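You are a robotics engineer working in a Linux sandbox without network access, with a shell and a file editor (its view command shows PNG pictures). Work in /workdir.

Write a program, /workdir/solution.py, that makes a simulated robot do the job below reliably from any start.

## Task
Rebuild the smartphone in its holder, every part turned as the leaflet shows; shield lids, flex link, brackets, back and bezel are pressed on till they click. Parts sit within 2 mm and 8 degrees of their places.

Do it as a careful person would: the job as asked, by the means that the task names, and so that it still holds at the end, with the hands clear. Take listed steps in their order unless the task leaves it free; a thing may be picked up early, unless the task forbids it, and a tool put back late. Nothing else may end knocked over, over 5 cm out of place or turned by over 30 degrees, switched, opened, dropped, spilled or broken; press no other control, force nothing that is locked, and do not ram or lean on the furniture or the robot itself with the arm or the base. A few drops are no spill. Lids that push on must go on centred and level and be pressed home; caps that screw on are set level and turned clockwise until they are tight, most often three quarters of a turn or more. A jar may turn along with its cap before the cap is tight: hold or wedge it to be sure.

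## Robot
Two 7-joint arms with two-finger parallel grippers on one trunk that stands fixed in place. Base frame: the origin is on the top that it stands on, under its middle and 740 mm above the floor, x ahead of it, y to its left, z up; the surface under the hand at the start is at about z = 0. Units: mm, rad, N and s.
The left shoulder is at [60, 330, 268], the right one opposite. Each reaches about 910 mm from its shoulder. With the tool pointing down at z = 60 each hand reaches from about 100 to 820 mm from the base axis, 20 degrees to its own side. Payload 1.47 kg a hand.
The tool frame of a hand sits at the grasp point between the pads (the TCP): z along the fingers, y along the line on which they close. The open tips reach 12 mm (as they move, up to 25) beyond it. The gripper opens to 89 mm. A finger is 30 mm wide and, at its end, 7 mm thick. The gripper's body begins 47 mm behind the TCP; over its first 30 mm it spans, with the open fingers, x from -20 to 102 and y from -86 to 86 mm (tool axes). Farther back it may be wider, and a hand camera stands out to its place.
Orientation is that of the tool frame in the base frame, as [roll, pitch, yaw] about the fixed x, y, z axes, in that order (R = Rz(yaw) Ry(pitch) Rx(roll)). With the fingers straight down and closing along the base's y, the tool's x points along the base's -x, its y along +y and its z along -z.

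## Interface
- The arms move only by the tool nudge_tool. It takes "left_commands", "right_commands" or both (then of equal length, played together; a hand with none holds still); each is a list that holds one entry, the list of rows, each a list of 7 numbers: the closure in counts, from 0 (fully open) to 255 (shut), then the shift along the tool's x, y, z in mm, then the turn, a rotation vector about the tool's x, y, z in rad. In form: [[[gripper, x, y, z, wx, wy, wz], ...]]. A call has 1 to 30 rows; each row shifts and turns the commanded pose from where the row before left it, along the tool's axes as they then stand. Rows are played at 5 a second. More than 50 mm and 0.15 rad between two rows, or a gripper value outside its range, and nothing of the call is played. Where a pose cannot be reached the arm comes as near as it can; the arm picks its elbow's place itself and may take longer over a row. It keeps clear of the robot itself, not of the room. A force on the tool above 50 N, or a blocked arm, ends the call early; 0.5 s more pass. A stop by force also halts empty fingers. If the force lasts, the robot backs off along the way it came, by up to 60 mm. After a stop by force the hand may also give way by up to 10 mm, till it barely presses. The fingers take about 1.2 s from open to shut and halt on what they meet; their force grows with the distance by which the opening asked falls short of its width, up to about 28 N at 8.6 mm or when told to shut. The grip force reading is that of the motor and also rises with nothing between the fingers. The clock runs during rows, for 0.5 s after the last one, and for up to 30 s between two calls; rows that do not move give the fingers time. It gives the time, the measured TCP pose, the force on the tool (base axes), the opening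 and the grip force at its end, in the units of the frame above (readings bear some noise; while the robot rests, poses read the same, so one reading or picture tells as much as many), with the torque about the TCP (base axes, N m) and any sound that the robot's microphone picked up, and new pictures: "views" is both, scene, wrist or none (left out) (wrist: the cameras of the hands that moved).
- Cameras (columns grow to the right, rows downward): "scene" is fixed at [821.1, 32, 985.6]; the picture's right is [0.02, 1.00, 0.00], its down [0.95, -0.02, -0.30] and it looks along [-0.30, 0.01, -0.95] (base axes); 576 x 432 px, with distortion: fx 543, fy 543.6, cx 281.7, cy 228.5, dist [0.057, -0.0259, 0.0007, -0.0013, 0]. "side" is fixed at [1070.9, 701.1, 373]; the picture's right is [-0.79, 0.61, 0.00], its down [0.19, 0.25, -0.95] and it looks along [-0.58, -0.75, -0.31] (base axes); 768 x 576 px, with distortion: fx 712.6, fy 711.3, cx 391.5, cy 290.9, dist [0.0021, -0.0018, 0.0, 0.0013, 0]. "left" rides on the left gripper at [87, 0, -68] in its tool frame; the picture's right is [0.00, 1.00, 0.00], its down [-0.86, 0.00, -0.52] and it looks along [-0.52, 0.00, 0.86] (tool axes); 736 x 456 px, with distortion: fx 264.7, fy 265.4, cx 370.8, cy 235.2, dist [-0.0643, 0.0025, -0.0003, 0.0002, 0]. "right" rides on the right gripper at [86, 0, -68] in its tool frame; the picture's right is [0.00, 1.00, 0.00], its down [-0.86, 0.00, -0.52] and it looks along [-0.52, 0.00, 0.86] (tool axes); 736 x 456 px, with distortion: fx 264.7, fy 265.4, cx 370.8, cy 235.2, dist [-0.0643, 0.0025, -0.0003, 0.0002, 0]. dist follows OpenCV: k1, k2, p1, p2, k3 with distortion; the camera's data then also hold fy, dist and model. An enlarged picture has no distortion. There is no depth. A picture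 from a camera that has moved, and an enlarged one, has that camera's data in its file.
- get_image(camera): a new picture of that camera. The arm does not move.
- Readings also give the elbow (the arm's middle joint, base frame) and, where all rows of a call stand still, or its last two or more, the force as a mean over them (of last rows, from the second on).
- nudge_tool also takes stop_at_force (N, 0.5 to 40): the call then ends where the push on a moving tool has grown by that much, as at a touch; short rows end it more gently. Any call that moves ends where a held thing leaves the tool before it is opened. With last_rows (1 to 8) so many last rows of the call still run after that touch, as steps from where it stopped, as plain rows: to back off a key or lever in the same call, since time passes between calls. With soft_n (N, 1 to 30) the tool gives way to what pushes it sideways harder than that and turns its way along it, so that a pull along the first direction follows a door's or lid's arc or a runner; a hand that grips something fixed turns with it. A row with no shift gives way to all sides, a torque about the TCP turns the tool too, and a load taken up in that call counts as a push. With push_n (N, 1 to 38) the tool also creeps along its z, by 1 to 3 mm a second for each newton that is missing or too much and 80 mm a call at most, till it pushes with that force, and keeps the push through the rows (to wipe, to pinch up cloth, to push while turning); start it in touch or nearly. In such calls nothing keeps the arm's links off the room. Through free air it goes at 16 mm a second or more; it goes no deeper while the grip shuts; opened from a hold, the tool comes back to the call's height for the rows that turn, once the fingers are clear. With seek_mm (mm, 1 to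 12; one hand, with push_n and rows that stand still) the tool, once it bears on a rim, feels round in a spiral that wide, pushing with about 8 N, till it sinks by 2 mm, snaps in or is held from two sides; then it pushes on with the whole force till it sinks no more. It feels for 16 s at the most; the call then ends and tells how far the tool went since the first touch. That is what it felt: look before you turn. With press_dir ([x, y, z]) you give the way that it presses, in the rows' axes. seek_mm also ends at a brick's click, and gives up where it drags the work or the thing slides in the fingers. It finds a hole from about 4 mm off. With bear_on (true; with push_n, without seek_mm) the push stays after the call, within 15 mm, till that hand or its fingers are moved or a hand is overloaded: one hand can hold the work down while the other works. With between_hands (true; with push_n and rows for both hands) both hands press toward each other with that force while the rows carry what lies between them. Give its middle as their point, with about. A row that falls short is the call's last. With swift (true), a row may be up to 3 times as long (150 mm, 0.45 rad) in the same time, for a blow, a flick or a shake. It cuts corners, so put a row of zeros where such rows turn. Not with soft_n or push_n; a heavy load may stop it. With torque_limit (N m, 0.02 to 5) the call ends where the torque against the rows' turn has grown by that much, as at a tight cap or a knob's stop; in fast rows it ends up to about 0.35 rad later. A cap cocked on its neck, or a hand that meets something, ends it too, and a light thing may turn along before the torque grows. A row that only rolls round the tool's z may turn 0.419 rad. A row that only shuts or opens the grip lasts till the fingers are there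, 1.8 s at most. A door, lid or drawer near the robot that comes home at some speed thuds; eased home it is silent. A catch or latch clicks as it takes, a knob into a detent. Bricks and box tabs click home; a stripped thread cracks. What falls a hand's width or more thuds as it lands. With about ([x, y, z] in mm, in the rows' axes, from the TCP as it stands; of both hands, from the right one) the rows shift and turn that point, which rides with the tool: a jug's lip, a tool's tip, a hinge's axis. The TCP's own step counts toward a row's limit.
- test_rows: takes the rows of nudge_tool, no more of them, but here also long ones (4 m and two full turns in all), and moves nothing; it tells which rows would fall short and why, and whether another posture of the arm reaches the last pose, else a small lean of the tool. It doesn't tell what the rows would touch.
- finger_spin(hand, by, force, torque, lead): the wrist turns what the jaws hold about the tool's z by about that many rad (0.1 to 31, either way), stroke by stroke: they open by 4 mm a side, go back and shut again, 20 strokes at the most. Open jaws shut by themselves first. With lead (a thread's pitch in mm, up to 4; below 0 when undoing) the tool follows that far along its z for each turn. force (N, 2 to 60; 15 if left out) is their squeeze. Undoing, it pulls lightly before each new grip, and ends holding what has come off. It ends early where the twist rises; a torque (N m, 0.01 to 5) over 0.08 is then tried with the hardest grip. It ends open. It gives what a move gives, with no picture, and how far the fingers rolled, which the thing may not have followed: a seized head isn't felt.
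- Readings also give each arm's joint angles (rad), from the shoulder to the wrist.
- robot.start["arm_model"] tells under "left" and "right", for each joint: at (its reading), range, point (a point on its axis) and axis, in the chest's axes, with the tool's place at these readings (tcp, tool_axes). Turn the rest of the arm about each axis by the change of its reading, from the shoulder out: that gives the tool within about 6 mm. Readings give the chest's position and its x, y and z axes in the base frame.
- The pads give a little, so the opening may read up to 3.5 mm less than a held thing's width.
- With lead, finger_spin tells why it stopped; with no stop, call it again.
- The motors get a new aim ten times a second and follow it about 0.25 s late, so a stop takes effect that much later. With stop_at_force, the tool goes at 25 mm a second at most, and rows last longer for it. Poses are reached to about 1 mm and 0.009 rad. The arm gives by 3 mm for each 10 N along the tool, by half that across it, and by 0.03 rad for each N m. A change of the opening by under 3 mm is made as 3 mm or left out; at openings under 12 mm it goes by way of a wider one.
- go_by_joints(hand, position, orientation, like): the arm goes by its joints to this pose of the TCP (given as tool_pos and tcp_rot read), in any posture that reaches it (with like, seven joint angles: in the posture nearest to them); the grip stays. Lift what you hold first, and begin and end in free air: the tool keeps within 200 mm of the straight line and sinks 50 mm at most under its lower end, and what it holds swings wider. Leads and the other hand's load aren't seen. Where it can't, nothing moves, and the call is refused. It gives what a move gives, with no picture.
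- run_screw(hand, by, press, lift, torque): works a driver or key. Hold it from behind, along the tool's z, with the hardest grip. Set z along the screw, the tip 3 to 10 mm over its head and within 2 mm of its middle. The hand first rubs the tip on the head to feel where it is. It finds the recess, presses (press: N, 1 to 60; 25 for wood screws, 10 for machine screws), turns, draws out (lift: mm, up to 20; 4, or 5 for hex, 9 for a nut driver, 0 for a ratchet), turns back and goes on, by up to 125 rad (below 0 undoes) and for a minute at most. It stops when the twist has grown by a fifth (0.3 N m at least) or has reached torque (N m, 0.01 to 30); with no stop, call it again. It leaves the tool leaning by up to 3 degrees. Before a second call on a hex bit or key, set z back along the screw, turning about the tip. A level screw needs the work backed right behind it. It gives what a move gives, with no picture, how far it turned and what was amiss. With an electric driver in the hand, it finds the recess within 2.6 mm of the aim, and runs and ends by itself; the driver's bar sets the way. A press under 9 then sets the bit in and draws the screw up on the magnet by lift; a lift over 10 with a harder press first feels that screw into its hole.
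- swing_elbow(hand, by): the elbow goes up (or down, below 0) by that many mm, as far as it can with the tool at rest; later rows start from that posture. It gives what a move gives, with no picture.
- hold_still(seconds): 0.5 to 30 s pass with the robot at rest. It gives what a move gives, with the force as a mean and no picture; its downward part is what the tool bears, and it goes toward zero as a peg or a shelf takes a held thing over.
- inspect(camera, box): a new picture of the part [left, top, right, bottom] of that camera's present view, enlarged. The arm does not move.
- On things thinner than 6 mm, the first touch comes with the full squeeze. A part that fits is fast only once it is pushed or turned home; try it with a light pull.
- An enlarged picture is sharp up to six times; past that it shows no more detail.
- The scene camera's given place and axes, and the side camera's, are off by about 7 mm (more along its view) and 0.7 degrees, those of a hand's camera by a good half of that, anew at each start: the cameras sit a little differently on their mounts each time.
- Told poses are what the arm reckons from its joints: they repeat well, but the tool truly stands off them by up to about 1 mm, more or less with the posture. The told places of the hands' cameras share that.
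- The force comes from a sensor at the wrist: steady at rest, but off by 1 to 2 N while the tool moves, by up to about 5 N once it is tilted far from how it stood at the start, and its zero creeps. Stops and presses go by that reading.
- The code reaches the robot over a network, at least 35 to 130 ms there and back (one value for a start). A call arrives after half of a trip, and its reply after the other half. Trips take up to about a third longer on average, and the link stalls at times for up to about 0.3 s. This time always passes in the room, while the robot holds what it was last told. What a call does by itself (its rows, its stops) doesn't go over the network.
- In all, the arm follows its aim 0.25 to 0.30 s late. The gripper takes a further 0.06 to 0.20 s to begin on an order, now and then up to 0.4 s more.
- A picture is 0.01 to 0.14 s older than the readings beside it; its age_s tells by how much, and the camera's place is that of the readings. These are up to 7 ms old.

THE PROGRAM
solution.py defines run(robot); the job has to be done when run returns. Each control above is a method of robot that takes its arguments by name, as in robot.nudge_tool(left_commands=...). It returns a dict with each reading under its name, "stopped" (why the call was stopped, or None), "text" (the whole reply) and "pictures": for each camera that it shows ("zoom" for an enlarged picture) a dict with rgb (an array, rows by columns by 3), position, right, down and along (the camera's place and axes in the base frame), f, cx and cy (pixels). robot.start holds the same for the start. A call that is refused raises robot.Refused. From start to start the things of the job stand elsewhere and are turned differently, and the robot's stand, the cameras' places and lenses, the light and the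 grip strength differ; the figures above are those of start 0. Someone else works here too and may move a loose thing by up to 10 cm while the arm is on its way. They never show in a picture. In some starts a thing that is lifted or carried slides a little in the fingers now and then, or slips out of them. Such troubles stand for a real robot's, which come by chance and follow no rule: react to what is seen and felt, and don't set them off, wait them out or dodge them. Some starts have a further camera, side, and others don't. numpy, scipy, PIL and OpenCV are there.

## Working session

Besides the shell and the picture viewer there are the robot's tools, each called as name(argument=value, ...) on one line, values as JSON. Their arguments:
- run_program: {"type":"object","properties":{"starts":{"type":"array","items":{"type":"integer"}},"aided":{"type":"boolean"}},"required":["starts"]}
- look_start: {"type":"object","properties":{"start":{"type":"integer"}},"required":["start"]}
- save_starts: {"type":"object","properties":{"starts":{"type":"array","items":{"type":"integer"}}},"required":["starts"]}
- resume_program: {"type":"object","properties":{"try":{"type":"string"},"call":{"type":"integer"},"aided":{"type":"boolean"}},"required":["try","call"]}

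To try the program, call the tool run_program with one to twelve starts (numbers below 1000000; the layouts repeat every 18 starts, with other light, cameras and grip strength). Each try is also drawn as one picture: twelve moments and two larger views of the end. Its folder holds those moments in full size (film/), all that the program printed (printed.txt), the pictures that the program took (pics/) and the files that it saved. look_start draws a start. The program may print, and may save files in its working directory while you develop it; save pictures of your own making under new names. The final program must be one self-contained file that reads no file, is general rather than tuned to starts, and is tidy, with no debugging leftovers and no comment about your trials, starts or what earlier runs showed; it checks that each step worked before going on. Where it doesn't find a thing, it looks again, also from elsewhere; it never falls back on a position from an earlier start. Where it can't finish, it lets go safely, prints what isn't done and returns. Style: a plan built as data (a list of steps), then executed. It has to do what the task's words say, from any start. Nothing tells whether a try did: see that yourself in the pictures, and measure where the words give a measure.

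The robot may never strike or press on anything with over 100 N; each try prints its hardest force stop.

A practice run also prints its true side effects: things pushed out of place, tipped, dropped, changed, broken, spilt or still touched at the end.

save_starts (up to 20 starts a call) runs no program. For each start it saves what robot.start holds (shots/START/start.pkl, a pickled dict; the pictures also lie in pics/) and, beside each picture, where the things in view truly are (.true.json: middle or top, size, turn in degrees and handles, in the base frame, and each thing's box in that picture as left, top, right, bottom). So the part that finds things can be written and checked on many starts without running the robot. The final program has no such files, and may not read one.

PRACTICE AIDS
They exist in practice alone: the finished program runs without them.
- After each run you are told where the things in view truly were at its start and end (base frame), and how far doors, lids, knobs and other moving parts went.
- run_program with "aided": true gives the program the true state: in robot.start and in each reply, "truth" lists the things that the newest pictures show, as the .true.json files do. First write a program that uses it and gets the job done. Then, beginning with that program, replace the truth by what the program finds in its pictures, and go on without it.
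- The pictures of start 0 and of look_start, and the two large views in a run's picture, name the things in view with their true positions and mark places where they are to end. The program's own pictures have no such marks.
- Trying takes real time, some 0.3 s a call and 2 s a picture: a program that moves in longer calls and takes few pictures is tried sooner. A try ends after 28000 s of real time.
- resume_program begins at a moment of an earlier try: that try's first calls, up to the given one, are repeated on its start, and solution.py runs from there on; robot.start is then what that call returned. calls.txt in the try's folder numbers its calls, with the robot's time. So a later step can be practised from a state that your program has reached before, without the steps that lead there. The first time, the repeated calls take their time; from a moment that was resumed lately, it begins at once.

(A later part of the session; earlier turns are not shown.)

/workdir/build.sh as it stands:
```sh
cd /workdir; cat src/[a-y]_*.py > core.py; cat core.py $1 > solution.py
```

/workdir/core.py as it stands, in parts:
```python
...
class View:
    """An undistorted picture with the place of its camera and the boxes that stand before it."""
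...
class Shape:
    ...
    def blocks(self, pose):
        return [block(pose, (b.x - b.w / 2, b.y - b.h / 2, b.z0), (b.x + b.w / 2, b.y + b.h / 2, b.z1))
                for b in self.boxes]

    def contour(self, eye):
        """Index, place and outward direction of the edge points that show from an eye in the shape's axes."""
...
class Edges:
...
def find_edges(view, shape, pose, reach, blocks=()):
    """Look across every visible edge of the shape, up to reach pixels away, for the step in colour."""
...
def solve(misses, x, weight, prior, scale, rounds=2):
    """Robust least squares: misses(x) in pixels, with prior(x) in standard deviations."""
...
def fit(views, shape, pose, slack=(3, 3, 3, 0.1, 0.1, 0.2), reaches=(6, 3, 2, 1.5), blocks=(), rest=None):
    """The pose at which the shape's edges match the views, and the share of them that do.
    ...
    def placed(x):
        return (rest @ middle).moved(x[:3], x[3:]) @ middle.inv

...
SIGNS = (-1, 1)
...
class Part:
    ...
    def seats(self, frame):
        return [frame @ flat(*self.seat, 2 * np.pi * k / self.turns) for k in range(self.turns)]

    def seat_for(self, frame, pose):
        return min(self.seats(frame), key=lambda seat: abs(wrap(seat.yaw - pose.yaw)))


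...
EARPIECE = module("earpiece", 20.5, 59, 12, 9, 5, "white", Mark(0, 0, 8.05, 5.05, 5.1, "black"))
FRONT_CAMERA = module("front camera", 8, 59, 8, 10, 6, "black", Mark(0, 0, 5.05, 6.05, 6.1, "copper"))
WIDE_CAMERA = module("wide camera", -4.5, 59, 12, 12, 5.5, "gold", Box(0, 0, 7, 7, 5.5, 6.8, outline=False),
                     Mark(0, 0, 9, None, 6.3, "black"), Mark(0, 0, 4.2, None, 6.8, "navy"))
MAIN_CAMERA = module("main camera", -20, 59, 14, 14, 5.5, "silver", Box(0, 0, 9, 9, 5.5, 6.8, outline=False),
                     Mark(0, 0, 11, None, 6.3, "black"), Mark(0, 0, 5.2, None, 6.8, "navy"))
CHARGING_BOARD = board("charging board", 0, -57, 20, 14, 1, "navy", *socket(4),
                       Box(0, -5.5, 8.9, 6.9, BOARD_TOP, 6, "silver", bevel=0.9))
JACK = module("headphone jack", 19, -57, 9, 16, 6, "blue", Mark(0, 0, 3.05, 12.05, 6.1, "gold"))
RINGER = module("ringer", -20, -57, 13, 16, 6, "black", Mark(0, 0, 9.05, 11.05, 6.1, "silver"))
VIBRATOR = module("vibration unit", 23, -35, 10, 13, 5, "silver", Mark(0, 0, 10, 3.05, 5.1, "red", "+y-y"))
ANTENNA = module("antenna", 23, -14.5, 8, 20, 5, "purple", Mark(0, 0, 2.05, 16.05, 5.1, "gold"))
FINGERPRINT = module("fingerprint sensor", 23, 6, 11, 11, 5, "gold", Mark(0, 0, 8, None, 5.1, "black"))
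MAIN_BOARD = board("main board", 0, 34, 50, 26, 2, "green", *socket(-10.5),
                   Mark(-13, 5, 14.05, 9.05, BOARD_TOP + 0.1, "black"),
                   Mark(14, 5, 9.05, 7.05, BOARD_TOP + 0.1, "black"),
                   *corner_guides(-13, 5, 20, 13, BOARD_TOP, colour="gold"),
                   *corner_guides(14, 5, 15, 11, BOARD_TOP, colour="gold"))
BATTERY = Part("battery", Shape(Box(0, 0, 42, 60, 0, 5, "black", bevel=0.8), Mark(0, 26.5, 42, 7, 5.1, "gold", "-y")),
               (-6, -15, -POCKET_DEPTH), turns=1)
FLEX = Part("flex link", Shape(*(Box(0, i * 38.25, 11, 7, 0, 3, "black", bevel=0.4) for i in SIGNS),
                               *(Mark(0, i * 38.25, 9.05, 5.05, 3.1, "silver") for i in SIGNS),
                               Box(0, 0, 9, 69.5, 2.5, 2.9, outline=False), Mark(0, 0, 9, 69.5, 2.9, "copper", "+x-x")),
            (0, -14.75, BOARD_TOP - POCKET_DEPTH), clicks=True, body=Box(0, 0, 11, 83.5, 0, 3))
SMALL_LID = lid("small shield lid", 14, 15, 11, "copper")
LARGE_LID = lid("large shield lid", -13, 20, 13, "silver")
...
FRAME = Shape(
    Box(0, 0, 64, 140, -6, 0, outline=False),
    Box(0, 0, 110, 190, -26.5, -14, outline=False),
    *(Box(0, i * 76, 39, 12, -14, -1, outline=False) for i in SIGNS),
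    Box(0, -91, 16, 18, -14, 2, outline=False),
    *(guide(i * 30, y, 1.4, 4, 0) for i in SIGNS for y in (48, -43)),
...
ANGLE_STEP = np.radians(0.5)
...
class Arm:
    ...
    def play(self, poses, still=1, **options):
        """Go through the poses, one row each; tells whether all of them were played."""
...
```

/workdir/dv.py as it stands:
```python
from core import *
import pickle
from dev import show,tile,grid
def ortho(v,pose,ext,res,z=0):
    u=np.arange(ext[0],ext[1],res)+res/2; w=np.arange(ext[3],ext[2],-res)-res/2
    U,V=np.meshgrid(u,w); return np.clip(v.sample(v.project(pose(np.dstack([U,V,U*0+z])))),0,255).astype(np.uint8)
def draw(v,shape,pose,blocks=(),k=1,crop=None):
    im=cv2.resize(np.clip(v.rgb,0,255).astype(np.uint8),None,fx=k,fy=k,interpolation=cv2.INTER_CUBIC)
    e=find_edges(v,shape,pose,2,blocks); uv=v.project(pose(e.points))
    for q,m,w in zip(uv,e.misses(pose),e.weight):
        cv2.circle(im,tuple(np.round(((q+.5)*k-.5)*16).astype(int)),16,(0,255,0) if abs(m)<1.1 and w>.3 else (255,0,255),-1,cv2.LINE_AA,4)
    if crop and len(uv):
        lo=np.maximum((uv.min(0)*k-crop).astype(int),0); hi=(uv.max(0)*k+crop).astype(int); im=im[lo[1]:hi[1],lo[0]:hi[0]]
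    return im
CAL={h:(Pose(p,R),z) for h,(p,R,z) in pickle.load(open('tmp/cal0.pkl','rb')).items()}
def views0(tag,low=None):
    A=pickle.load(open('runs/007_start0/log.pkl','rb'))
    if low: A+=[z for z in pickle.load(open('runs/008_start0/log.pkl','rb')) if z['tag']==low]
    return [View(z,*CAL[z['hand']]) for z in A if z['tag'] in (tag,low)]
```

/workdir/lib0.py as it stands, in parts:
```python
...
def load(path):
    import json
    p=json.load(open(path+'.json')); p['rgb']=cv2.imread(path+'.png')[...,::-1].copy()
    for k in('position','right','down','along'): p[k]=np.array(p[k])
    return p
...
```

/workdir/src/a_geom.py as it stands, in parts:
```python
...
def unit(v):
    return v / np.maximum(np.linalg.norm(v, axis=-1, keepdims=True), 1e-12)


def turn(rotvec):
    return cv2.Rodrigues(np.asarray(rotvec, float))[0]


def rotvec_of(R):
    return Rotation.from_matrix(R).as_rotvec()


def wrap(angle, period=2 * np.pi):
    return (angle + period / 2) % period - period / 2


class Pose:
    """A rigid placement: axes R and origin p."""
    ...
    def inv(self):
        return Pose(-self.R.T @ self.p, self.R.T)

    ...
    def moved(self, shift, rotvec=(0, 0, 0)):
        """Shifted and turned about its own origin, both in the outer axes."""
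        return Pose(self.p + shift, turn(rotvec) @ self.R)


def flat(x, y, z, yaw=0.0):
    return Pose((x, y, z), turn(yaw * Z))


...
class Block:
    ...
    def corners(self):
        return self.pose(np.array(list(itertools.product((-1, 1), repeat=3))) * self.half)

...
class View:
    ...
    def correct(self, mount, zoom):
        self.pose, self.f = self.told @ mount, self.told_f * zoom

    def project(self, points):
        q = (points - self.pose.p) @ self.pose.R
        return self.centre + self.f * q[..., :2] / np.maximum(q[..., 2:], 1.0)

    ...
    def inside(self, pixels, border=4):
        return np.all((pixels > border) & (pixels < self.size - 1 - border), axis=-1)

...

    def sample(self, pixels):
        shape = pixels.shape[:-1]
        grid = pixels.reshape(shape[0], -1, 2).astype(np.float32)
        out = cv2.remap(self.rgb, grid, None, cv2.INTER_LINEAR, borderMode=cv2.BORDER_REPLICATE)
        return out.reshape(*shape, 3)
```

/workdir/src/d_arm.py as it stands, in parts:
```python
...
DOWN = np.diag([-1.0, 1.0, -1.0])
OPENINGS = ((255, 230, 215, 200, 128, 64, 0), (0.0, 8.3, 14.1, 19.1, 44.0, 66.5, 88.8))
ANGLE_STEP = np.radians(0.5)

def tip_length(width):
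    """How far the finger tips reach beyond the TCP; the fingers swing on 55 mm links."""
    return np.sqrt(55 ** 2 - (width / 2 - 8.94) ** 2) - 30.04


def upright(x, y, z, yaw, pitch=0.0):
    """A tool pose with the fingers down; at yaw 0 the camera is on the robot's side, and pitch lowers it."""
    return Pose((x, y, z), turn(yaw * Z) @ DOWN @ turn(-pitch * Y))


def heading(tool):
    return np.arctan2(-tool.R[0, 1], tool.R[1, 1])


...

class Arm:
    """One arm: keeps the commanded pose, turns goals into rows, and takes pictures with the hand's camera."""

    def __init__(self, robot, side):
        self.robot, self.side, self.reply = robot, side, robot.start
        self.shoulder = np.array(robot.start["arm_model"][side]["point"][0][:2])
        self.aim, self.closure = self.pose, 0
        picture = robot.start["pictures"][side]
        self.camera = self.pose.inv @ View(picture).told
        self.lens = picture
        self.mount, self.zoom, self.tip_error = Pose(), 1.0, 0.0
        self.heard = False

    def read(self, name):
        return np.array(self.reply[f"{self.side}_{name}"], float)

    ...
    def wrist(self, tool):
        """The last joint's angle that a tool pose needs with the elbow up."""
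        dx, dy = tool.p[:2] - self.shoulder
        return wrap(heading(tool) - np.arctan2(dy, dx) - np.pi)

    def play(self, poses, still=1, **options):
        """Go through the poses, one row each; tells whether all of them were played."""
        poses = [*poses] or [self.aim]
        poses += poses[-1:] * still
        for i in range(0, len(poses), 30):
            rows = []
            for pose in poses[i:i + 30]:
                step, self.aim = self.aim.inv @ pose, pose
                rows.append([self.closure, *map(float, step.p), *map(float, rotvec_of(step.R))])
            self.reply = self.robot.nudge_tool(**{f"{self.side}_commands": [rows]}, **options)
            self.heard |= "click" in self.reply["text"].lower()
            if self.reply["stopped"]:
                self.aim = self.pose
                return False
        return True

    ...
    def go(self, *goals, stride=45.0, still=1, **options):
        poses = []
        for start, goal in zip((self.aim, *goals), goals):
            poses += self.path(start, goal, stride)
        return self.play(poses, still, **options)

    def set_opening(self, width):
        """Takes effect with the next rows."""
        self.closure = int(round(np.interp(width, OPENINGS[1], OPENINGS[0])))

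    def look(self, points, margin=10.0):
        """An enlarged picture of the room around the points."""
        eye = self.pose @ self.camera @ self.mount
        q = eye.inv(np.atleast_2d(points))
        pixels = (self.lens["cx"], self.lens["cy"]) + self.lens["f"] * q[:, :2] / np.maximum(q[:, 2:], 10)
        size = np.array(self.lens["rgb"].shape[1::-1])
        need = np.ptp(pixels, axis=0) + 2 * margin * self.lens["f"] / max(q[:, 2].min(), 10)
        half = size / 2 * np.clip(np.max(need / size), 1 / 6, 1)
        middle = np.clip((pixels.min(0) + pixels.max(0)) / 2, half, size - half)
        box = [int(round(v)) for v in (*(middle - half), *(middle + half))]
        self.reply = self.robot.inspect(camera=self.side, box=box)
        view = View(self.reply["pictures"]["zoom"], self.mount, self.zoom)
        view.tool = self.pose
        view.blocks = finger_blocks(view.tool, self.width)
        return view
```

```bash
cd /workdir && head -c 3500 runs/011_start0/printed.txt; tail -22 runs/011_start0/calls.txt | cut -c1-200; grep -h "commanded pose" runs/*/printed.txt | sort | uniq -c
```

```text
[{'name': 'clamped phone frame', 'centre': [576.0, 9.0, 18.0], 'size': [110.0, 190.0, 28.0], 'yaw': 94.0, 'tilt': 0, 'foot_top_z': [4.0, 32.0]}, {'name': 'main camera', 'centre': [452.0, 124.0, 7.0], 'size': [14.0, 14.0, 7.0], 'yaw': -127.0, 'tilt': 0, 'foot_top_z': [4.0, 11.0]}]
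dict_keys(['stopped', 'text', '2.28 times; it has an f, cx and cy of its own', 'truth', 'pictures'])
t: 2.6
left_tool_pos: [450.2, 199.9, 200.2]
left_tcp_rot: [3.138, 0.002, -2.141]
left_force: [0.0, 0.2, 0.3]
left_wrist_torque: [-0.02, 0.0, 0.0]
left_width: 88.8
left_grip_force: 0.1
left_joint angles: [0.529, -0.162, -0.197, 2.295, -0.04, 1.009, -1.785]
left_elbow: [68.0, 337.2, 566.0]
right_tool_pos: [428.1, -175.9, 260.2]
right_tcp_rot: [-3.141, 0.0, 3.141]
right_force: [-0.2, 0.0, -0.1]
right_wrist_torque: [-0.01, -0.03, 0.0]
right_width: 88.8
right_grip_force: 0.1
right_joint angles: [1.436, -0.44, -0.897, 2.201, -0.36, 1.248, -2.435]
right_elbow: [87.9, -430.2, 546.8]
left joints allow a turn about the tool's z of: [1.222, -4.887]
chest position: [-0.0, 0.0, 267.9]
chest axes: [[1.0, 0.0, 0.0], [0.0, 1.0, 0.0], [0.0, 0.0, 1.0]]
0 88.8 3.5; 16 82.9 4.5; 32 78.1 5.5; 48 72.0 6.8; 64 66.9 7.9; 80 60.8 9.2; 96 56.0 10.2; 112 49.9 11.5; 128 44.0 12.5; 144 38.7 13.6; 160 32.8 14.7; 176 28.0 15.7; 192 22.1 17.0; 208 16.0 18.0; 224 10.9 19.3; 240 6.1 20.3; 0.3 [394.85645395 112.54124635 239.54472389]
-0.3 [416.52905269 147.06798297 290.38481594]
t: 28.1
left_tool_pos: [450.0, 199.2, 200.5]
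left_tcp_rot: [-3.138, -0.002, -2.145]
left_force: [-0.2, 0.1, 0.0]
left_wrist_torque: [-0.01, -0.03, 0.0]
left_width: 88.8
left_grip_force: 0.2
left_joint angles: [0.522, -0.168, -0.194, 2.302, -0.035, 1.0, -1.792]
left_elbow: [67.3, 338.2, 565.9]
left hand out of reach, approached as far as the arm can: row 1
right_tool_pos: [428.0, -175.9, 260.2]
right_tcp_rot: [-3.141, 0.0, 3.141]
right_force: [0.1, -0.1, 0.0]
right_wrist_torque: [0.01, 0.02, 0.0]
right_width: 88.8
right_grip_force: 0.1
right_joint angles: [1.436, -0.44, -0.897, 2.201, -0.36, 1.248, -2.435]
right_elbow: [87.9, -430.2, 546.8]
chest position: [-0.0, 0.0, 267.9]
chest axes: [[1.0, 0.0, 0.0], [0.0, 1.0, 0.0], [0.0, 0.0, 1.0]]
dict_keys(['stopped', 'text', 'left hand would fall short', 'truth', 'pictures']) left hand would fall short: row 2 (row 2: the arm would meet the robot's body; short by 673.0 mm and 0.0 rad; another posture of the arm reaches the last pose)
every row is in reach
[365. 110.  36.] [364.8 109.8  36. ]
t: 36.2
left_tool_pos: [365.1, 109.2, 29.2]
left_tcp_rot: [3.14, -0.002, -1.569]
left_force: [-0.1, 0.0, 0.7]
left_wrist_torque: [-0.01, -0.01, 0.01]
left_width: 13.6
left_grip_force: 0.1
left_joint angles: [0.705, 0.112, -0.075, 2.59, 0.024, 0.44, -0.962]
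left_elbow: [126.9, 277.9, 552.9]
right_tool_pos: [428.1, -175.9, 260.2]
right_tcp_rot: [-3.141, 0.0, 3.141]
right_force: [-0.1, -0.1, 0.0]
right_wrist_torque: [0.01, -0.02, 0.0]
right_width: 88.8
right_grip_force: 0.2
right_joint angles: [1.435, -0.44, -0.897, 2.201, -0.36, 1.248, -2.435]
right_elbow: [87.9, -430.2, 546.8]
left joints allow a turn about the tool's z of: [2.094, -4.712]
chest position: [-0.0, 0.0, 267.9]
chest axes: [[1.0, 0.0, 0.0], [0.0, 1.0, 0.0], [0.0, 0.0, 1.0]]
stopped in row 6 (left hand): the force on the tool changed by as much as was asked; the commanded pose now lies on the row's line, as far along as the tool got
[365.  109.3  29.2] [-0.1 -0.2  0.2]
[365.1 109.2  30.2] [365.  109.5  30.4] [0.2 0.1 0.1]
[365.1 109.21 25.7 s nudge_tool
22 27.2 s nudge_tool
23 28.1 s swing_elbow
24 28.2 s test_rows
25 28.3 s test_rows
26 29.5 s hold_still
27 31.6 s nudge_tool
28 33.4 s nudge_tool
29 34.5 s nudge_tool
30 36.2 s nudge_tool
31 37.5 s nudge_tool
32 38.7 s nudge_tool
33 40.0 s nudge_tool
34 41.2 s nudge_tool
35 42.5 s nudge_tool
36 43.8 s nudge_tool
37 45.1 s nudge_tool
38 46.3 s nudge_tool
39 47.6 s nudge_tool
40 48.8 s nudge_tool
41 50.1 s nudge_tool
42 51.1 s nudge_tool
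      1 STOP stopped in row 13 (right hand): the force on the tool changed by as much as was asked; the commanded pose now lies on the row's line, as far along as the tool got
      1 [0, 0, 2, 0, 0, 0] 15 -> [-0.1   0.13 20.6 ] [-1.  0.  0.] [0.1, 0.0, 0.6] 47.6 stopped in row 13 (right hand): the force on the tool changed by as much as was asked; the commanded pose now lies on the row's line, as far along as the tool got
      1 stopped in row 13 (right hand): the force on the tool changed by as much as was asked; the commanded pose now lies on the row's line, as far along as the tool got
      1 stopped in row 6 (left hand): the force on the tool changed by as much as was asked; the commanded pose now lies on the row's line, as far along as the tool got
```

```bash
cd /workdir
python - <<'E'
s=open('src/d_arm.py').read()
s=s.replace('''OPENINGS = ((255, 230, 215, 200, 128, 64, 0), (0.0, 8.3, 14.1, 19.1, 44.0, 66.5, 88.8))
''','''FULL_WIDTH, WRIST_LENGTH, REACH = 88.8, 247.0, 705.0
''')
s=s.replace('''int(round(np.interp(width, OPENINGS[1], OPENINGS[0])))''','''int(np.clip(round(255 * (1 - width / FULL_WIDTH)), 0, 255))''')
s=s.replace('''        self.shoulder = np.array(robot.start["arm_model"][side]["point"][0][:2])
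''','''        self.shoulder = np.add(robot.start["arm_model"][side]["point"][0], robot.start["chest position"])
''')
s=s.replace('''        dx, dy = tool.p[:2] - self.shoulder
        return wrap(heading(tool) - np.arctan2(dy, dx) - np.pi)
''','''        dx, dy, _ = tool.p - self.shoulder
        return wrap(heading(tool) - np.arctan2(dy, dx) - np.pi)

    def stretch(self, tool):
        """By how many mm a tool pose lies beyond the arm's reach."""
        return np.linalg.norm(tool((0, 0, -WRIST_LENGTH)) - self.shoulder) - REACH

    def viewpoint(self, target, yaw, distance, slant, pitch=0.0):
        """A tool pose within reach whose camera sees the target, slant rad ahead of straight down."""
        tool = upright(0, 0, 0, yaw, pitch)
        sight = turn(yaw * Z) @ (np.sin(slant), 0, -np.cos(slant))
        tool = tool.moved(target - distance * sight - (tool @ self.camera).p)
        while self.stretch(tool) > -15:
            tool = tool.moved(5 * unit((self.shoulder - tool.p) * (1, 1, 0)))
        return tool
''')
s=s.replace('''        for i in range(0, len(poses), 30):
            rows = []
''','''        for i in range(0, len(poses), 30):
            rows, line = [], [self.aim, *poses[i:i + 30]]
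''')
s=s.replace('''                self.aim = self.pose
''','''                self.aim = nearest_on(line, self.pose)
''')
s=s.replace('''class Arm:''','''def nearest_on(line, pose):
    """The pose on a chain of rows that is nearest to the given one."""
    between = [a.moved(t * (b.p - a.p), t * rotvec_of(b.R @ a.R.T))
               for a, b in zip(line, line[1:]) for t in np.linspace(0, 1, 41)]
    return min(between, key=lambda q: np.linalg.norm(q.p - pose.p) + 30 * np.linalg.norm(q.R - pose.R))


class Arm:''')
open('src/d_arm.py','w').write(s)
E
cat > src/e_sight.py <<'E'


# ---------------------------------------------------------------- finding things in pictures

class Plan:
    """A square of a view, redrawn as seen from above on the level z, with the directions of its edges."""

    def __init__(self, view, middle, radius, z, pitch):
        self.view, self.middle, self.pitch = view, np.array([*middle[:2], z]), pitch
        self.count = int(radius / pitch)
        axis = (np.arange(-2 * self.count, 2 * self.count + 2) - 0.5) * pitch / 2
        points = self.middle + np.dstack([*np.meshgrid(axis, axis), np.zeros((len(axis),) * 2)])
        pixels = view.project(points)
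        fine = np.sqrt(view.sample(pixels) + 10)
        image = cv2.GaussianBlur(cv2.resize(fine, None, fx=0.5, fy=0.5, interpolation=cv2.INTER_AREA), (0, 0), 0.6)
        gx, gy = (cv2.Sobel(image, cv2.CV_32F, *d, scale=1 / 8) for d in ((1, 0), (0, 1)))
        tensor = cv2.GaussianBlur(np.dstack([np.sum(gx * gx - gy * gy, 2), np.sum(2 * gx * gy, 2)]), (0, 0), 0.6)
        self.seen = view.inside(pixels[::2, ::2]) & ~view.hidden(pixels[::2, ::2])
        self.field = tensor * (self.seen / (np.linalg.norm(tensor, axis=2) + 0.06))[..., None].astype(np.float32)

    def match(self, shape, pose):
        """How well the edges of the shape, turned and raised as in pose, suit each place of the square."""
        pose = pose.moved((self.middle - pose(shape.middle)) * (1, 1, 0))
        eye = self.view.pose.p
        index, points, _ = shape.contour(pose.inv(eye))
        ends = [pose(points + t * shape.along[index]) for t in (0, 0.1)]
        a, b = (eye + (e - eye) * (self.middle[2] - eye[2]) / (e[:, 2:] - eye[2]) for e in ends)
        angle = 2 * np.arctan2(*(b - a).T[1::-1])
        cells = np.round((a - self.middle)[:, :2] / self.pitch).astype(int)
        half = np.abs(cells).max(0)
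        kernel = np.zeros((2 * half[1] + 1, 2 * half[0] + 1, 2), np.float32)
        np.add.at(kernel, tuple((cells + half).T[::-1]), -np.column_stack([np.cos(angle), np.sin(angle)]) / len(a))
        padded = cv2.copyMakeBorder(self.field, half[1], half[1], half[0], half[0], cv2.BORDER_CONSTANT)
        return cv2.matchTemplate(padded, kernel, cv2.TM_CCORR), pose

    def search(self, shape, poses, keep=3):
        """The best matches among the poses, shifted anywhere in the square, as (score, pose)."""
        found = []
        for pose in poses:
            scores, pose = self.match(shape, pose)
            for _ in range(keep):
                _, score, _, cell = cv2.minMaxLoc(scores)
                found.append((score, pose.moved(np.array([*(np.array(cell) - self.count) * self.pitch, 0]))))
                cv2.circle(scores, cell, 5, -1, -1)
        return sorted(found, key=lambda item: -item[0])


def find_frame_near(view, guess):
    """The frame's pose as one view has it, whose camera may be a centimetre off its told place."""
    found = [Plan(view, guess.p, 100, guess.p[2] + dz, 1.0).search(FRAME, [guess.moved(dz * Z)], 1)[0]
             for dz in range(-12, 13, 3)]
    tries = sorted(found, key=lambda item: -item[0])[:3]
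    return max((fit([view], FRAME, pose, (5, 5, 5, 0.02, 0.02, 0.05), (8, 5, 3, 2, 1.5)) for _, pose in tries),
               key=lambda item: item[1])


def calibrate(arm, frame):
    """Find where the hand's camera truly sits by looking at the frame from all round; gives the frame's pose."""
    outward = np.arctan2(*(frame.p - arm.shoulder)[1::-1])
    stations = [(-2.4, 0.3, 170), (-1.5, -0.35, 150), (-0.6, 0.0, 200), (0.3, 0.3, 170),
                (1.2, -0.35, 150), (2.2, 0.0, 160)]
    edges = []
    for wrist, pitch, distance in stations[::1 if arm.wrist(arm.aim) < 0 else -1]:
        tool = arm.viewpoint(frame.p, outward + np.pi + wrist, distance, 0.25 + pitch, pitch)
        arm.go(tool, still=2)
        view = arm.look(FRAME.blocks(frame)[0].corners())
        seen, score = find_frame_near(view, frame)
        if score > 0.7:
            edges.append(find_edges(view, FRAME, seen, 1.5))
    if len(edges) < 4:
        return None

    def misses(x):
        for e in edges:
            e.view.correct(Pose(x[6:9], turn(x[9:12])), 1 + x[12])
        return np.concatenate([e.misses(frame.moved(x[:3] + own, x[3:6]))
                               for e, own in zip(edges, x[13:].reshape(-1, 3))])

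    x = np.zeros(13 + 3 * len(edges))
    for scale in (5, 2, 0.5, 0.3):
        x = solve(misses, x, np.concatenate([e.weight for e in edges]),
                  lambda y: np.r_[y[6:9] / 10, y[12] / 0.003, y[13:] / 0.1], scale)
    arm.mount, arm.zoom = Pose(x[6:9], turn(x[9:12])), 1 + x[12]
    arm.debug = x, len(edges)
    return frame.moved(x[:3], x[3:6])
E
python - <<'E'
s=open('/workdir/src/a_geom.py').read()
s=s.replace('''    def sample(self, pixels):''','''    def hidden(self, pixels):
        """Which pixels show the boxes that stand before the camera."""
        mask = np.zeros(self.size[::-1], np.uint8)
        for b in self.blocks:
            outline = cv2.convexHull(np.clip(self.project(b.corners()), -9999, 9999).astype(np.int32))
            cv2.fillConvexPoly(mask, outline, 1)
        cells = np.clip(pixels, 0, self.size - 1).astype(int)
        return cv2.dilate(mask, np.ones((9, 9)))[cells[..., 1], cells[..., 0]] > 0

    def sample(self, pixels):''')
open('/workdir/src/a_geom.py','w').write(s)
E
cat > x_base.py <<'E'


import pickle,time
np.set_printoptions(precision=2,suppress=True,linewidth=150)
NAMES={'earpiece':EARPIECE,'front camera':FRONT_CAMERA,'wide camera':WIDE_CAMERA,'main camera':MAIN_CAMERA,'blue charging board':CHARGING_BOARD,'headphone jack':JACK,'ringer module':RINGER,'vibration unit':VIBRATOR,'antenna module':ANTENNA,'fingerprint sensor':FINGERPRINT,'green main board':MAIN_BOARD,'smartphone battery':BATTERY,'main flex link':FLEX,'small shield lid':SMALL_LID,'large shield lid':LARGE_LID}
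def truth(reply):
    out={}
    for t in reply['truth']:
        if t['name'] in NAMES: out[NAMES[t['name']]]=flat(*t['centre'][:2],t['foot_top_z'][0]+.4,np.radians(t['yaw']))
        elif 'frame' in t['name']: out['frame']=flat(*t['centre'][:2],30.4,np.radians(t['yaw']))
    return out
def fmt(p): return f'{p.p} {np.degrees(rotvec_of(p.R))}'
def park(a): a.go(a.aim.moved(Z*(200-a.aim.p[2])),upright(330,330*np.sign(a.shoulder[1]),250,np.sign(a.shoulder[1])*1.0))
E
cat > x_cal.py <<'E'
def run(robot):
    T=truth(robot.start); arms=[Arm(robot,s) for s in('left','right')]
    park(arms[1])
    for a in arms:
        t=time.process_time(); F=calibrate(a,T['frame']); x,n=a.debug
        print(a.side,fmt(F),'mount',x[6:9],x[9:13]*1000,n,'scatter',x[13:].reshape(-1,3).std(0),'cpu',round(time.process_time()-t,1),a.read('joint angles'))
        for w in (0,40,70):
            a.set_opening(w); tool=upright(*F((0,18,0))[:2],F.p[2]+45,F.yaw+(0 if w==0 else np.pi/2)*np.sign(a.shoulder[1]))
            if w==70: tool=upright(*F((0,18,0))[:2],F.p[2]+45,F.yaw+np.pi/2); a.set_opening(56)
            if abs(a.wrist(tool))>2.6: tool=tool.moved(0,np.pi*Z)
            if a.stretch(tool)>0: print('far'); continue
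            a.go(tool,still=5); v=a.look(F([(-25,0,0),(25,0,0),(0,40,0)]),25); f,s=fit([v],FRAME,F,(.3,.3,.3,.003,.003,.003))
            a.go(a.aim.moved(-Z*(42-tip_length(a.width)))); a.go(a.aim.moved(-Z*7),stride=2,stop_at_force=3,still=0)
            a.go(a.aim.moved(-Z),still=2); print('  w',a.width,'tip',f.inv(a.pose((0,0,tip_length(a.width)))),F.inv(a.pose((0,0,tip_length(a.width)))),a.read('force'),round(s,2))
            a.go(a.aim.moved(Z*20))
        a.set_opening(89); park(a)
E
cat x_base.py x_cal.py > tmp/x.py; sh build.sh tmp/x.py
```

```text
(no output)
```

run_program(starts=[0,2,4], aided=true)

```text
start 0: the program crashed; ended at 6 s after 3 calls; force stops 0; side effects: none; picture: runs/012_start0/film.png
truly, at the start (base frame, mm): clamped phone frame middle [576.0, 9.0, 18.0], turned 94.0 degrees; main camera middle [452.0, 124.0, 7.0], turned -127.0 degrees; wide camera middle [397.0, 40.0, 7.0], turned 41.0 degrees; front camera middle [495.0, -181.0, 7.0], turned -97.0 degrees; earpiece middle [403.0, 88.0, 7.0], turned 114.0 degrees; ringer module middle [663.0, 93.0, 7.0], turned -157.0 degrees; headphone jack middle [626.0, 398.0, 7.0], turned -155.0 degrees; vibration unit middle [598.0, 278.0, 7.0], turned 146.0 degrees; antenna module middle [422.0, -35.0, 7.0], turned -162.0 degrees; fingerprint sensor middle [584.0, -274.0, 7.0], turned -153.0 degrees; green main board middle [530.0, -120.0, 15.0], turned 90.0 degrees; blue charging board middle [546.0, 190.0, 16.0], turned 90.0 degrees; smartphone battery middle [565.0, -220.0, 16.0], turned 90.0 degrees; large shield lid middle [610.0, -80.0, 15.0], turned 90.0 degrees; small shield lid middle [610.0, -140.0, 15.0], turned 90.0 degrees; main flex link middle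 [480.0, 260.0, 14.0], turned 90.0 degrees
truly, at the end (base frame, mm): clamped phone frame middle [576.0, 9.0, 18.0], turned 94.0 degrees; main camera middle [452.0, 124.0, 7.0], turned -127.0 degrees; wide camera middle [397.0, 40.0, 7.0], turned 41.0 degrees; front camera middle [495.0, -181.0, 7.0], turned -97.0 degrees; earpiece middle [403.0, 88.0, 7.0], turned 114.0 degrees; ringer module middle [663.0, 93.0, 7.0], turned -157.0 degrees; headphone jack middle [626.0, 398.0, 7.0], turned -155.0 degrees; vibration unit middle [598.0, 278.0, 7.0], turned 146.0 degrees; antenna module middle [422.0, -35.0, 7.0], turned -162.0 degrees; fingerprint sensor middle [584.0, -274.0, 7.0], turned -153.0 degrees; green main board middle [530.0, -120.0, 15.0], turned 90.0 degrees; blue charging board middle [546.0, 190.0, 16.0], turned 90.0 degrees; smartphone battery middle [565.0, -220.0, 16.0], turned 90.0 degrees; large shield lid middle [610.0, -80.0, 15.0], turned 90.0 degrees; small shield lid middle [610.0, -140.0, 15.0], turned 90.0 degrees; main flex link middle [480.0, 260.0, 14.0], turned 90.0 degrees
Traceback (most recent call last):
  File "solution.py", line 697, in run
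    t=time.process_time(); F=calibrate(a,T['frame']); x,n=a.debug
                             ~~~~~~~~~^^^^^^^^^^^^^^
  File "solution.py", line 660, in calibrate
    view = arm.look(FRAME.blocks(frame)[0].corners())
  File "solution.py", line 592, in look
    view.tool = self.pose
                ^^^^^^^^^
  File "solution.py", line 520, in pose
    return Pose(self.read("tool_pos"), Rotation.from_euler("xyz", self.read("tcp_rot")).as_matrix())
                ~~~~~~~~~^^^^^^^^^^^^
  File "solution.py", line 516, in read
    return np.array(self.reply[f"{self.side}_{name}"], float)
                    ~~~~~~~~~~^^^^^^^^^^^^^^^^^^^^^^^
KeyError: 'left_tool_pos'

start 2: the program crashed; ended at 5 s after 3 calls; force stops 0; side effects: none; picture: runs/012_start2/film.png
truly, at the start (base frame, mm): clamped phone frame middle [534.0, 82.0, 18.0], turned -74.0 degrees; main camera middle [352.0, 64.0, 7.0], turned 83.0 degrees; wide camera middle [356.0, 117.0, 7.0], turned 11.0 degrees; front camera middle [502.0, -184.0, 7.0], turned -60.0 degrees; earpiece middle [370.0, 18.0, 7.0], turned 24.0 degrees; ringer module middle [438.0, 197.0, 7.0], turned -34.0 degrees; headphone jack middle [582.0, 212.0, 7.0], turned 146.0 degrees; vibration unit middle [637.0, 406.0, 7.0], turned 72.0 degrees; antenna module middle [619.0, -45.0, 7.0], turned -45.0 degrees; fingerprint sensor middle [384.0, -252.0, 7.0], turned -178.0 degrees; green main board middle [530.0, -70.0, 15.0], turned 90.0 degrees; blue charging board middle [546.0, 240.0, 16.0], turned 90.0 degrees; smartphone battery middle [565.0, -170.0, 16.0], turned 90.0 degrees; large shield lid middle [610.0, -30.0, 15.0], turned 90.0 degrees; small shield lid middle [610.0, -90.0, 15.0], turned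 90.0 degrees; main flex link middle [480.0, 310.0, 14.0], turned 90.0 degrees
truly, at the end (base frame, mm): clamped phone frame middle [534.0, 82.0, 18.0], turned -74.0 degrees; main camera middle [352.0, 64.0, 7.0], turned 83.0 degrees; wide camera middle [356.0, 117.0, 7.0], turned 11.0 degrees; front camera middle [502.0, -184.0, 7.0], turned -60.0 degrees; earpiece middle [370.0, 18.0, 7.0], turned 24.0 degrees; ringer module middle [438.0, 197.0, 7.0], turned -34.0 degrees; headphone jack middle [582.0, 212.0, 7.0], turned 146.0 degrees; vibration unit middle [637.0, 406.0, 7.0], turned 72.0 degrees; antenna module middle [619.0, -45.0, 7.0], turned -45.0 degrees; fingerprint sensor middle [384.0, -252.0, 7.0], turned -178.0 degrees; green main board middle [530.0, -70.0, 15.0], turned 90.0 degrees; blue charging board middle [546.0, 240.0, 16.0], turned 90.0 degrees; smartphone battery middle [565.0, -170.0, 16.0], turned 90.0 degrees; large shield lid middle [610.0, -30.0, 15.0], turned 90.0 degrees; small shield lid middle [610.0, -90.0, 15.0], turned 90.0 degrees; main flex link middle [480.0, 310.0, 14.0], turned 90.0 degrees
Traceback (most recent call last):
  File "solution.py", line 697, in run
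    t=time.process_time(); F=calibrate(a,T['frame']); x,n=a.debug
                             ~~~~~~~~~^^^^^^^^^^^^^^
  File "solution.py", line 660, in calibrate
    view = arm.look(FRAME.blocks(frame)[0].corners())
  File "solution.py", line 592, in look
    view.tool = self.pose
                ^^^^^^^^^
  File "solution.py", line 520, in pose
    return Pose(self.read("tool_pos"), Rotation.from_euler("xyz", self.read("tcp_rot")).as_matrix())
                ~~~~~~~~~^^^^^^^^^^^^
  File "solution.py", line 516, in read
    return np.array(self.reply[f"{self.side}_{name}"], float)
                    ~~~~~~~~~~^^^^^^^^^^^^^^^^^^^^^^^
KeyError: 'left_tool_pos'

start 4: the program crashed; ended at 5 s after 3 calls; force stops 0; side effects: none; picture: runs/012_start4/film.png
truly, at the start (base frame, mm): clamped phone frame middle [485.0, 100.0, 18.0], turned 90.0 degrees; main camera middle [487.0, -104.0, 7.0], turned -167.0 degrees; wide camera middle [374.0, 10.0, 7.0], turned 92.0 degrees; front camera middle [381.0, -205.0, 7.0], turned -3.0 degrees; earpiece middle [436.0, -99.0, 7.0], turned -120.0 degrees; ringer module middle [604.0, 50.0, 7.0], turned -77.0 degrees; headphone jack middle [572.0, 521.0, 7.0], turned -146.0 degrees; vibration unit middle [577.0, 344.0, 7.0], turned -30.0 degrees; antenna module middle [620.0, -100.0, 7.0], turned 158.0 degrees; fingerprint sensor middle [436.0, -203.0, 7.0], turned 90.0 degrees; green main board middle [530.0, -70.0, 15.0], turned 90.0 degrees; blue charging board middle [546.0, 240.0, 16.0], turned 90.0 degrees; smartphone battery middle [565.0, -170.0, 16.0], turned 90.0 degrees; large shield lid middle [610.0, -30.0, 15.0], turned 90.0 degrees; small shield lid middle [610.0, -90.0, 15.0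], turned 90.0 degrees; main flex link middle [480.0, 310.0, 14.0], turned 90.0 degrees
truly, at the end (base frame, mm): clamped phone frame middle [485.0, 100.0, 18.0], turned 90.0 degrees; main camera middle [487.0, -104.0, 7.0], turned -167.0 degrees; wide camera middle [374.0, 10.0, 7.0], turned 92.0 degrees; front camera middle [381.0, -205.0, 7.0], turned -3.0 degrees; earpiece middle [436.0, -99.0, 7.0], turned -120.0 degrees; ringer module middle [604.0, 50.0, 7.0], turned -77.0 degrees; headphone jack middle [572.0, 521.0, 7.0], turned -146.0 degrees; vibration unit middle [577.0, 344.0, 7.0], turned -30.0 degrees; antenna module middle [620.0, -100.0, 7.0], turned 158.0 degrees; fingerprint sensor middle [436.0, -203.0, 7.0], turned 90.0 degrees; green main board middle [530.0, -70.0, 15.0], turned 90.0 degrees; blue charging board middle [546.0, 240.0, 16.0], turned 90.0 degrees; smartphone battery middle [565.0, -170.0, 16.0], turned 90.0 degrees; large shield lid middle [610.0, -30.0, 15.0], turned 90.0 degrees; small shield lid middle [610.0, -90.0, 15.0], turned 90.0 degrees; main flex link middle [480.0, 310.0, 14.0], turned 90.0 degrees
Traceback (most recent call last):
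  File "solution.py", line 697, in run
    t=time.process_time(); F=calibrate(a,T['frame']); x,n=a.debug
                             ~~~~~~~~~^^^^^^^^^^^^^^
  File "solution.py", line 660, in calibrate
    view = arm.look(FRAME.blocks(frame)[0].corners())
  File "solution.py", line 592, in look
    view.tool = self.pose
                ^^^^^^^^^
  File "solution.py", line 520, in pose
    return Pose(self.read("tool_pos"), Rotation.from_euler("xyz", self.read("tcp_rot")).as_matrix())
                ~~~~~~~~~^^^^^^^^^^^^
  File "solution.py", line 516, in read
    return np.array(self.reply[f"{self.side}_{name}"], float)
                    ~~~~~~~~~~^^^^^^^^^^^^^^^^^^^^^^^
KeyError: 'left_tool_pos'
```

```bash
cd /workdir && python - <<'E'
s=open('src/d_arm.py').read()
s=s.replace('''        self.reply = self.robot.inspect(camera=self.side, box=box)
        view = View(self.reply["pictures"]["zoom"], self.mount, self.zoom)
        view.tool = self.pose
''','''        view = View(self.robot.inspect(camera=self.side, box=box)["pictures"]["zoom"], self.mount, self.zoom)
        view.tool = view.told @ self.camera.inv
''')
open('src/d_arm.py','w').write(s)
E
sh build.sh tmp/x.py; cat > t1.py <<'E'
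from dv import *
import time
A=pickle.load(open('runs/007_start0/log.pkl','rb'))
for z in [z for z in A if z['tag']=='frame'][::3]:
    t=time.time(); p,s=find_frame_near(View(z),flat(576,9,30.4,np.radians(94))); print(p.p.round(1),round(s,2),round(time.time()-t,2))
E
python t1.py
```

```text
[569.5   7.4  36.4] 1.0 0.29
[575.4   5.1  39.4] 1.0 0.24
[578.1  15.8  36.6] 1.0 0.24
[578.4   5.6  35.8] 1.0 0.26
[570.9   7.6  37. ] 1.0 0.24
```

run_program(starts=[0], aided=true)

```text
start 0: the program ran to its end; ended at 104 s after 63 calls; force stops 0; side effects: none; picture: runs/013_start0/film.png
truly, at the start (base frame, mm): clamped phone frame middle [576.0, 9.0, 18.0], turned 94.0 degrees; main camera middle [452.0, 124.0, 7.0], turned -127.0 degrees; wide camera middle [397.0, 40.0, 7.0], turned 41.0 degrees; front camera middle [495.0, -181.0, 7.0], turned -97.0 degrees; earpiece middle [403.0, 88.0, 7.0], turned 114.0 degrees; ringer module middle [663.0, 93.0, 7.0], turned -157.0 degrees; headphone jack middle [626.0, 398.0, 7.0], turned -155.0 degrees; vibration unit middle [598.0, 278.0, 7.0], turned 146.0 degrees; antenna module middle [422.0, -35.0, 7.0], turned -162.0 degrees; fingerprint sensor middle [584.0, -274.0, 7.0], turned -153.0 degrees; green main board middle [530.0, -120.0, 15.0], turned 90.0 degrees; blue charging board middle [546.0, 190.0, 16.0], turned 90.0 degrees; smartphone battery middle [565.0, -220.0, 16.0], turned 90.0 degrees; large shield lid middle [610.0, -80.0, 15.0], turned 90.0 degrees; small shield lid middle [610.0, -140.0, 15.0], turned 90.0 degrees; main flex link middle [480.0, 260.0, 14.0], turned 90.0 degrees
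truly, at the end (base frame, mm): clamped phone frame middle [576.0, 9.0, 18.0], turned 94.0 degrees; main camera middle [452.0, 124.0, 7.0], turned -127.0 degrees; wide camera middle [397.0, 40.0, 7.0], turned 41.0 degrees; front camera middle [495.0, -181.0, 7.0], turned -97.0 degrees; earpiece middle [403.0, 88.0, 7.0], turned 114.0 degrees; ringer module middle [663.0, 93.0, 7.0], turned -157.0 degrees; headphone jack middle [626.0, 398.0, 7.0], turned -155.0 degrees; vibration unit middle [598.0, 278.0, 7.0], turned 146.0 degrees; antenna module middle [422.0, -35.0, 7.0], turned -162.0 degrees; fingerprint sensor middle [584.0, -274.0, 7.0], turned -153.0 degrees; green main board middle [530.0, -120.0, 15.0], turned 90.0 degrees; blue charging board middle [546.0, 190.0, 16.0], turned 90.0 degrees; smartphone battery middle [565.0, -220.0, 16.0], turned 90.0 degrees; large shield lid middle [610.0, -80.0, 15.0], turned 90.0 degrees; small shield lid middle [610.0, -140.0, 15.0], turned 90.0 degrees; main flex link middle [480.0, 260.0, 14.0], turned 90.0 degrees
left [576.11   9.02  30.62] [ 0.14  0.03 93.64] mount [-1.16  2.91  8.13] [-0.6   3.22  5.97  3.78] 6 scatter [0.08 0.06 0.18] cpu 1.5 [ 1.17  0.85 -0.83  1.37  0.64  1.19  1.92]
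  w 0.0 tip [-0.13 17.79 -0.65] [-0.3  17.63 -0.28] [0.  0.1 2.7] 1.0
  w 40.0 tip [-0.4  17.74 -0.39] [-0.51 17.68 -0.19] [-0.2  0.1  2.3] 1.0
  w 56.0 tip [-0.25 18.48 -0.65] [-0.27 18.26 -0.1 ] [-0.5  0.2  2.4] 1.0
right [574.75   8.11  30.5 ] [ 0.18  0.09 93.62] mount [-0.66 -6.5   2.27] [-0.15  2.71  1.53  1.53] 6 scatter [0.16 0.07 0.12] cpu 1.5 [ 1.43  0.94 -1.26  1.65  1.25  1.22  1.7 ]
  w 0.0 tip [ 0.97 17.49 -0.79] [ 0.84 17.36 -0.48] [-0.4  0.   2.7] 1.0
  w 40.0 tip [ 0.24 17.84 -0.73] [ 0.32 17.73 -0.28] [-1.  -0.2  2.5] 0.98
  w 56.0 tip [ 0.58 18.54 -0.44] [ 0.65 18.19 -0.1 ] [-1.1  0.   2.8] 1.0
```

```bash
cd /workdir && cat > x_ins.py <<'E'
LOG=[]
def keep(tag,v,**k):
    LOG.append(dict(tag=tag,rgb=np.clip(v.rgb,0,255).astype(np.uint8),pose=(v.pose.p,v.pose.R),f=v.f,centre=v.centre,tool=(v.tool.p,v.tool.R),**{n:(x.p,x.R) if isinstance(x,Pose) else x for n,x in k.items()}))
def lattice(arm,held,goal,part,dz=0,ntilt=3):
    T=arm.pose; P=T@held; best=None
    rv=rotvec_of(goal.R@P.R.T); base=np.round(rv/ANGLE_STEP); w,h=part.foot
    C=np.array([(i*w/2,j*h/2,0) for i in SIGNS for j in SIGNS])
    for i in range(-ntilt,ntilt+1):
      for j in range(-ntilt,ntilt+1):
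        for k in (-1,0,1):
            r=(base+(i,j,k))*ANGLE_STEP; Q=T.moved(0,r)@held; d=np.round(goal.p-Q.p); d[2]=dz
            e=goal.inv(Q(C)+d)-C; err=np.abs(e[:,:2]).max(); c=err+0.15*np.ptp(e[:,2])
            if best is None or c<best[0]: best=(c,err,d,r)
    return best
def err(P,goal,part):
    w,h=part.foot; C=np.array([(i*w/2,j*h/2,0) for i in SIGNS for j in SIGNS]); e=goal.inv(P(C))-C
    return np.abs(e[:,:2]).max()
def one(a,F,part,guess,k,off,depth,placed):
    b=part.body; W=(b.h,b.w)[k%2]; print('==',part.name,'W',W)
    def tool_for(P,k): 
        y=P.yaw+k*np.pi/2; t=upright(*P.p[:2],P.p[2]+b.z1-depth+tip_length(W-1),y); return t
    a.set_opening(W+6)
    best=None
    for kk in (k,k+2):
        for seat in part.seats(F)[::max(1,part.turns//2)]:
            t=tool_for(guess,kk); t2=tool_for(seat,kk); c=max(abs(a.wrist(t)),abs(a.wrist(t2)))
            if best is None or c<best[0]: best=(c,kk,seat)
    _,k,seat=best; shift=seat.inv.R@F.R@np.array([*off,0])
    t=tool_for(guess,k); C=part.shape.blocks(guess)[0].corners(); V=[]
    a.go(a.aim.moved(Z*max(0,100-a.aim.p[2])),a.viewpoint(guess.p,heading(t),140,0.05),still=2); V.append(a.look(C,12))
    a.go(t.moved(35*Z),still=2); V.append(a.look(C,12))
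    c=Plan(V[0],guess.p,6+part.shape.radius,guess.p[2]+b.z1,.4).search(part.shape,[guess],1)[0][1]
    P,s=fit(V,part.shape,c,(3,3,3,.01,.01,.2)); print(' rest',fmt(P),round(s,2))
    t=tool_for(P,k).moved(P.R@shift); a.go(t.moved(8*Z)); ok=a.go(t,stride=3,stop_at_force=4,still=2)
    v=a.look(C,12); P1,s=fit([v],part.shape,P,(1,1,.1,.005,.005,.05)); keep('open',v,part=part.name,P=P1)
    H0=v.tool.inv@P; print(' open: stereo',H0.p,'own',(v.tool.inv@P1).p,round(s,2),'depth',round(tip_length(W-1)-(H0.p[2]-b.z1),2),ok)
    a.set_opening(0); a.play([],still=2); print(' shut w',a.width,'f',a.read('grip_force'),a.read('force'),'tool moved',a.pose.p-v.tool.p)
    a.go(a.aim.moved(10*Z),still=2)
    H=Pose(H0.p*(1,0,1),turn(-wrap(H0.yaw,np.pi/2)*Z)@H0.R)
    v=a.look(part.shape.blocks(a.pose@H)[0].corners(),12); P1,s=fit([v],part.shape,v.tool@H,(1,1,.05,.03,.03,.03),(12,6,3,2,1.5)); H1=v.tool.inv@P1; keep('held',v,part=part.name,P=P1)
    print(' held',H1.p,'turn',np.degrees(rotvec_of(H1.R@H.R.T)),round(s,2),'w',a.width); H=H1
    if s<.4: a.set_opening(W+6); a.play([]); return
    rim=2.2 if not part.clicks else 2.1
    top=seat.moved(rim*Z); tt=top.moved(4*Z)@H.inv
    a.go(a.aim.moved(Z*(80-a.aim.p[2])),tt.moved(12*Z),tt,still=2)
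    others=[bl for p,ps in placed.items() for bl in p.shape.blocks(ps)]
    def measure(H,F0,zs=.05):
        v=a.look(part.shape.blocks(a.pose@H)[0].corners(),28)
        P1,s=fit([v],part.shape,v.tool@H,(1,1,zs,.03,.03,.03),(6,3,2,1.5))
        f,s2=fit([v],FRAME,F0,(1,1,.3,.001,.001,.003),(6,3,2,1.5),others+part.shape.blocks(P1)); keep('over',v,part=part.name,P=P1,F=f)
        return v.tool.inv@P1,f,s,s2
    H1,f,s,s2=measure(H,F); print(' over: slip',H1.p-H.p,'frame',f.p-F.p,round(s,2),round(s2,2)); H=H1
    done=False
    for attempt in range(5):
        top=part.seat_for(f,a.pose@H).moved(rim*Z)
        for i in range(6):
            P=a.pose@H; dz=np.round(1.0-(P.p[2]-top.p[2])); c,e,d,r=lattice(a,H,top,part,dz)
            if err(P,top,part)<max(.1,e+.03) and dz==0: break
            a.play([a.aim.moved(d,r)],still=2)
        P=a.pose@H; print(' aligned in',i,(top.inv@P).p,np.degrees(rotvec_of(top.R.T@P.R)))
        for i in range(4):
            a.play([a.aim.moved(-Z)],still=2); P=a.pose@H; fz=a.read('force'); print('    ',(top.inv@P).p,fz,a.reply['stopped'] or '')
            if fz[2]>4: break
        if (top.inv@P).p[2]<-.8: done=True; break
        H1,f,s,s2=measure(H,f); P=a.pose@H1; top=part.seat_for(f,P).moved(rim*Z); q=top.inv@P; print(' touch',q.p,np.degrees(rotvec_of(q.R)),'slip',H1.p-H.p,round(s,2),round(s2,2))
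        eye=(a.pose@a.camera@a.mount).p; P=P.moved((eye-P.p)/(eye-P.p)[2]*(-q.p[2]-.1)); H=a.pose.inv@P; print('   true err',(top.inv@P).p)
        a.play([a.aim.moved(3*Z)],still=2)
    a.set_opening(W+4); a.play([],still=2); a.go(a.aim.moved(Z*25),still=2)
    v=a.look(part.shape.blocks(top)[0].corners(),25); f,s2=fit([v],FRAME,f,(1,1,.2,.001,.001,.003),blocks=others+part.shape.blocks(seat)); seat=part.seat_for(f,seat)
    P,s=fit([v],part.shape,seat,(1,1,1,.1,.1,.1),blocks=others); q=seat.inv@P; keep('after',v,part=part.name,P=P,F=f)
    print(' after',done,q.p,np.degrees(rotvec_of(q.R)),round(s,2),round(s2,2),'heard',a.heard); placed[part]=seat
def run(robot):
    T=truth(robot.start); L,R=[Arm(robot,s) for s in('left','right')]
    park(R); F=calibrate(L,T['frame']); placed={}
    try:
        for part,k,off,depth in ((EARPIECE,0,(9,0),2),(WIDE_CAMERA,0,(0,0),2),(MAIN_CAMERA,0,(-7,0),2),(CHARGING_BOARD,1,(0,6),2),(JACK,0,(9,0),2),(RINGER,0,(-8,0),2),(VIBRATOR,1,(0,8),2),(ANTENNA,1,(0,4),2)):
            robot.swing_elbow(hand='left',by=200); L.reply=robot.hold_still(seconds=.5); L.aim=L.pose
            one(L,F,part,T[part],k,off,depth,placed)
    finally: pickle.dump(LOG,open('log.pkl','wb'))
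E
cat x_base.py x_ins.py > tmp/x.py; sh build.sh tmp/x.py; python -c "import solution"
```

```text
(no output)
```

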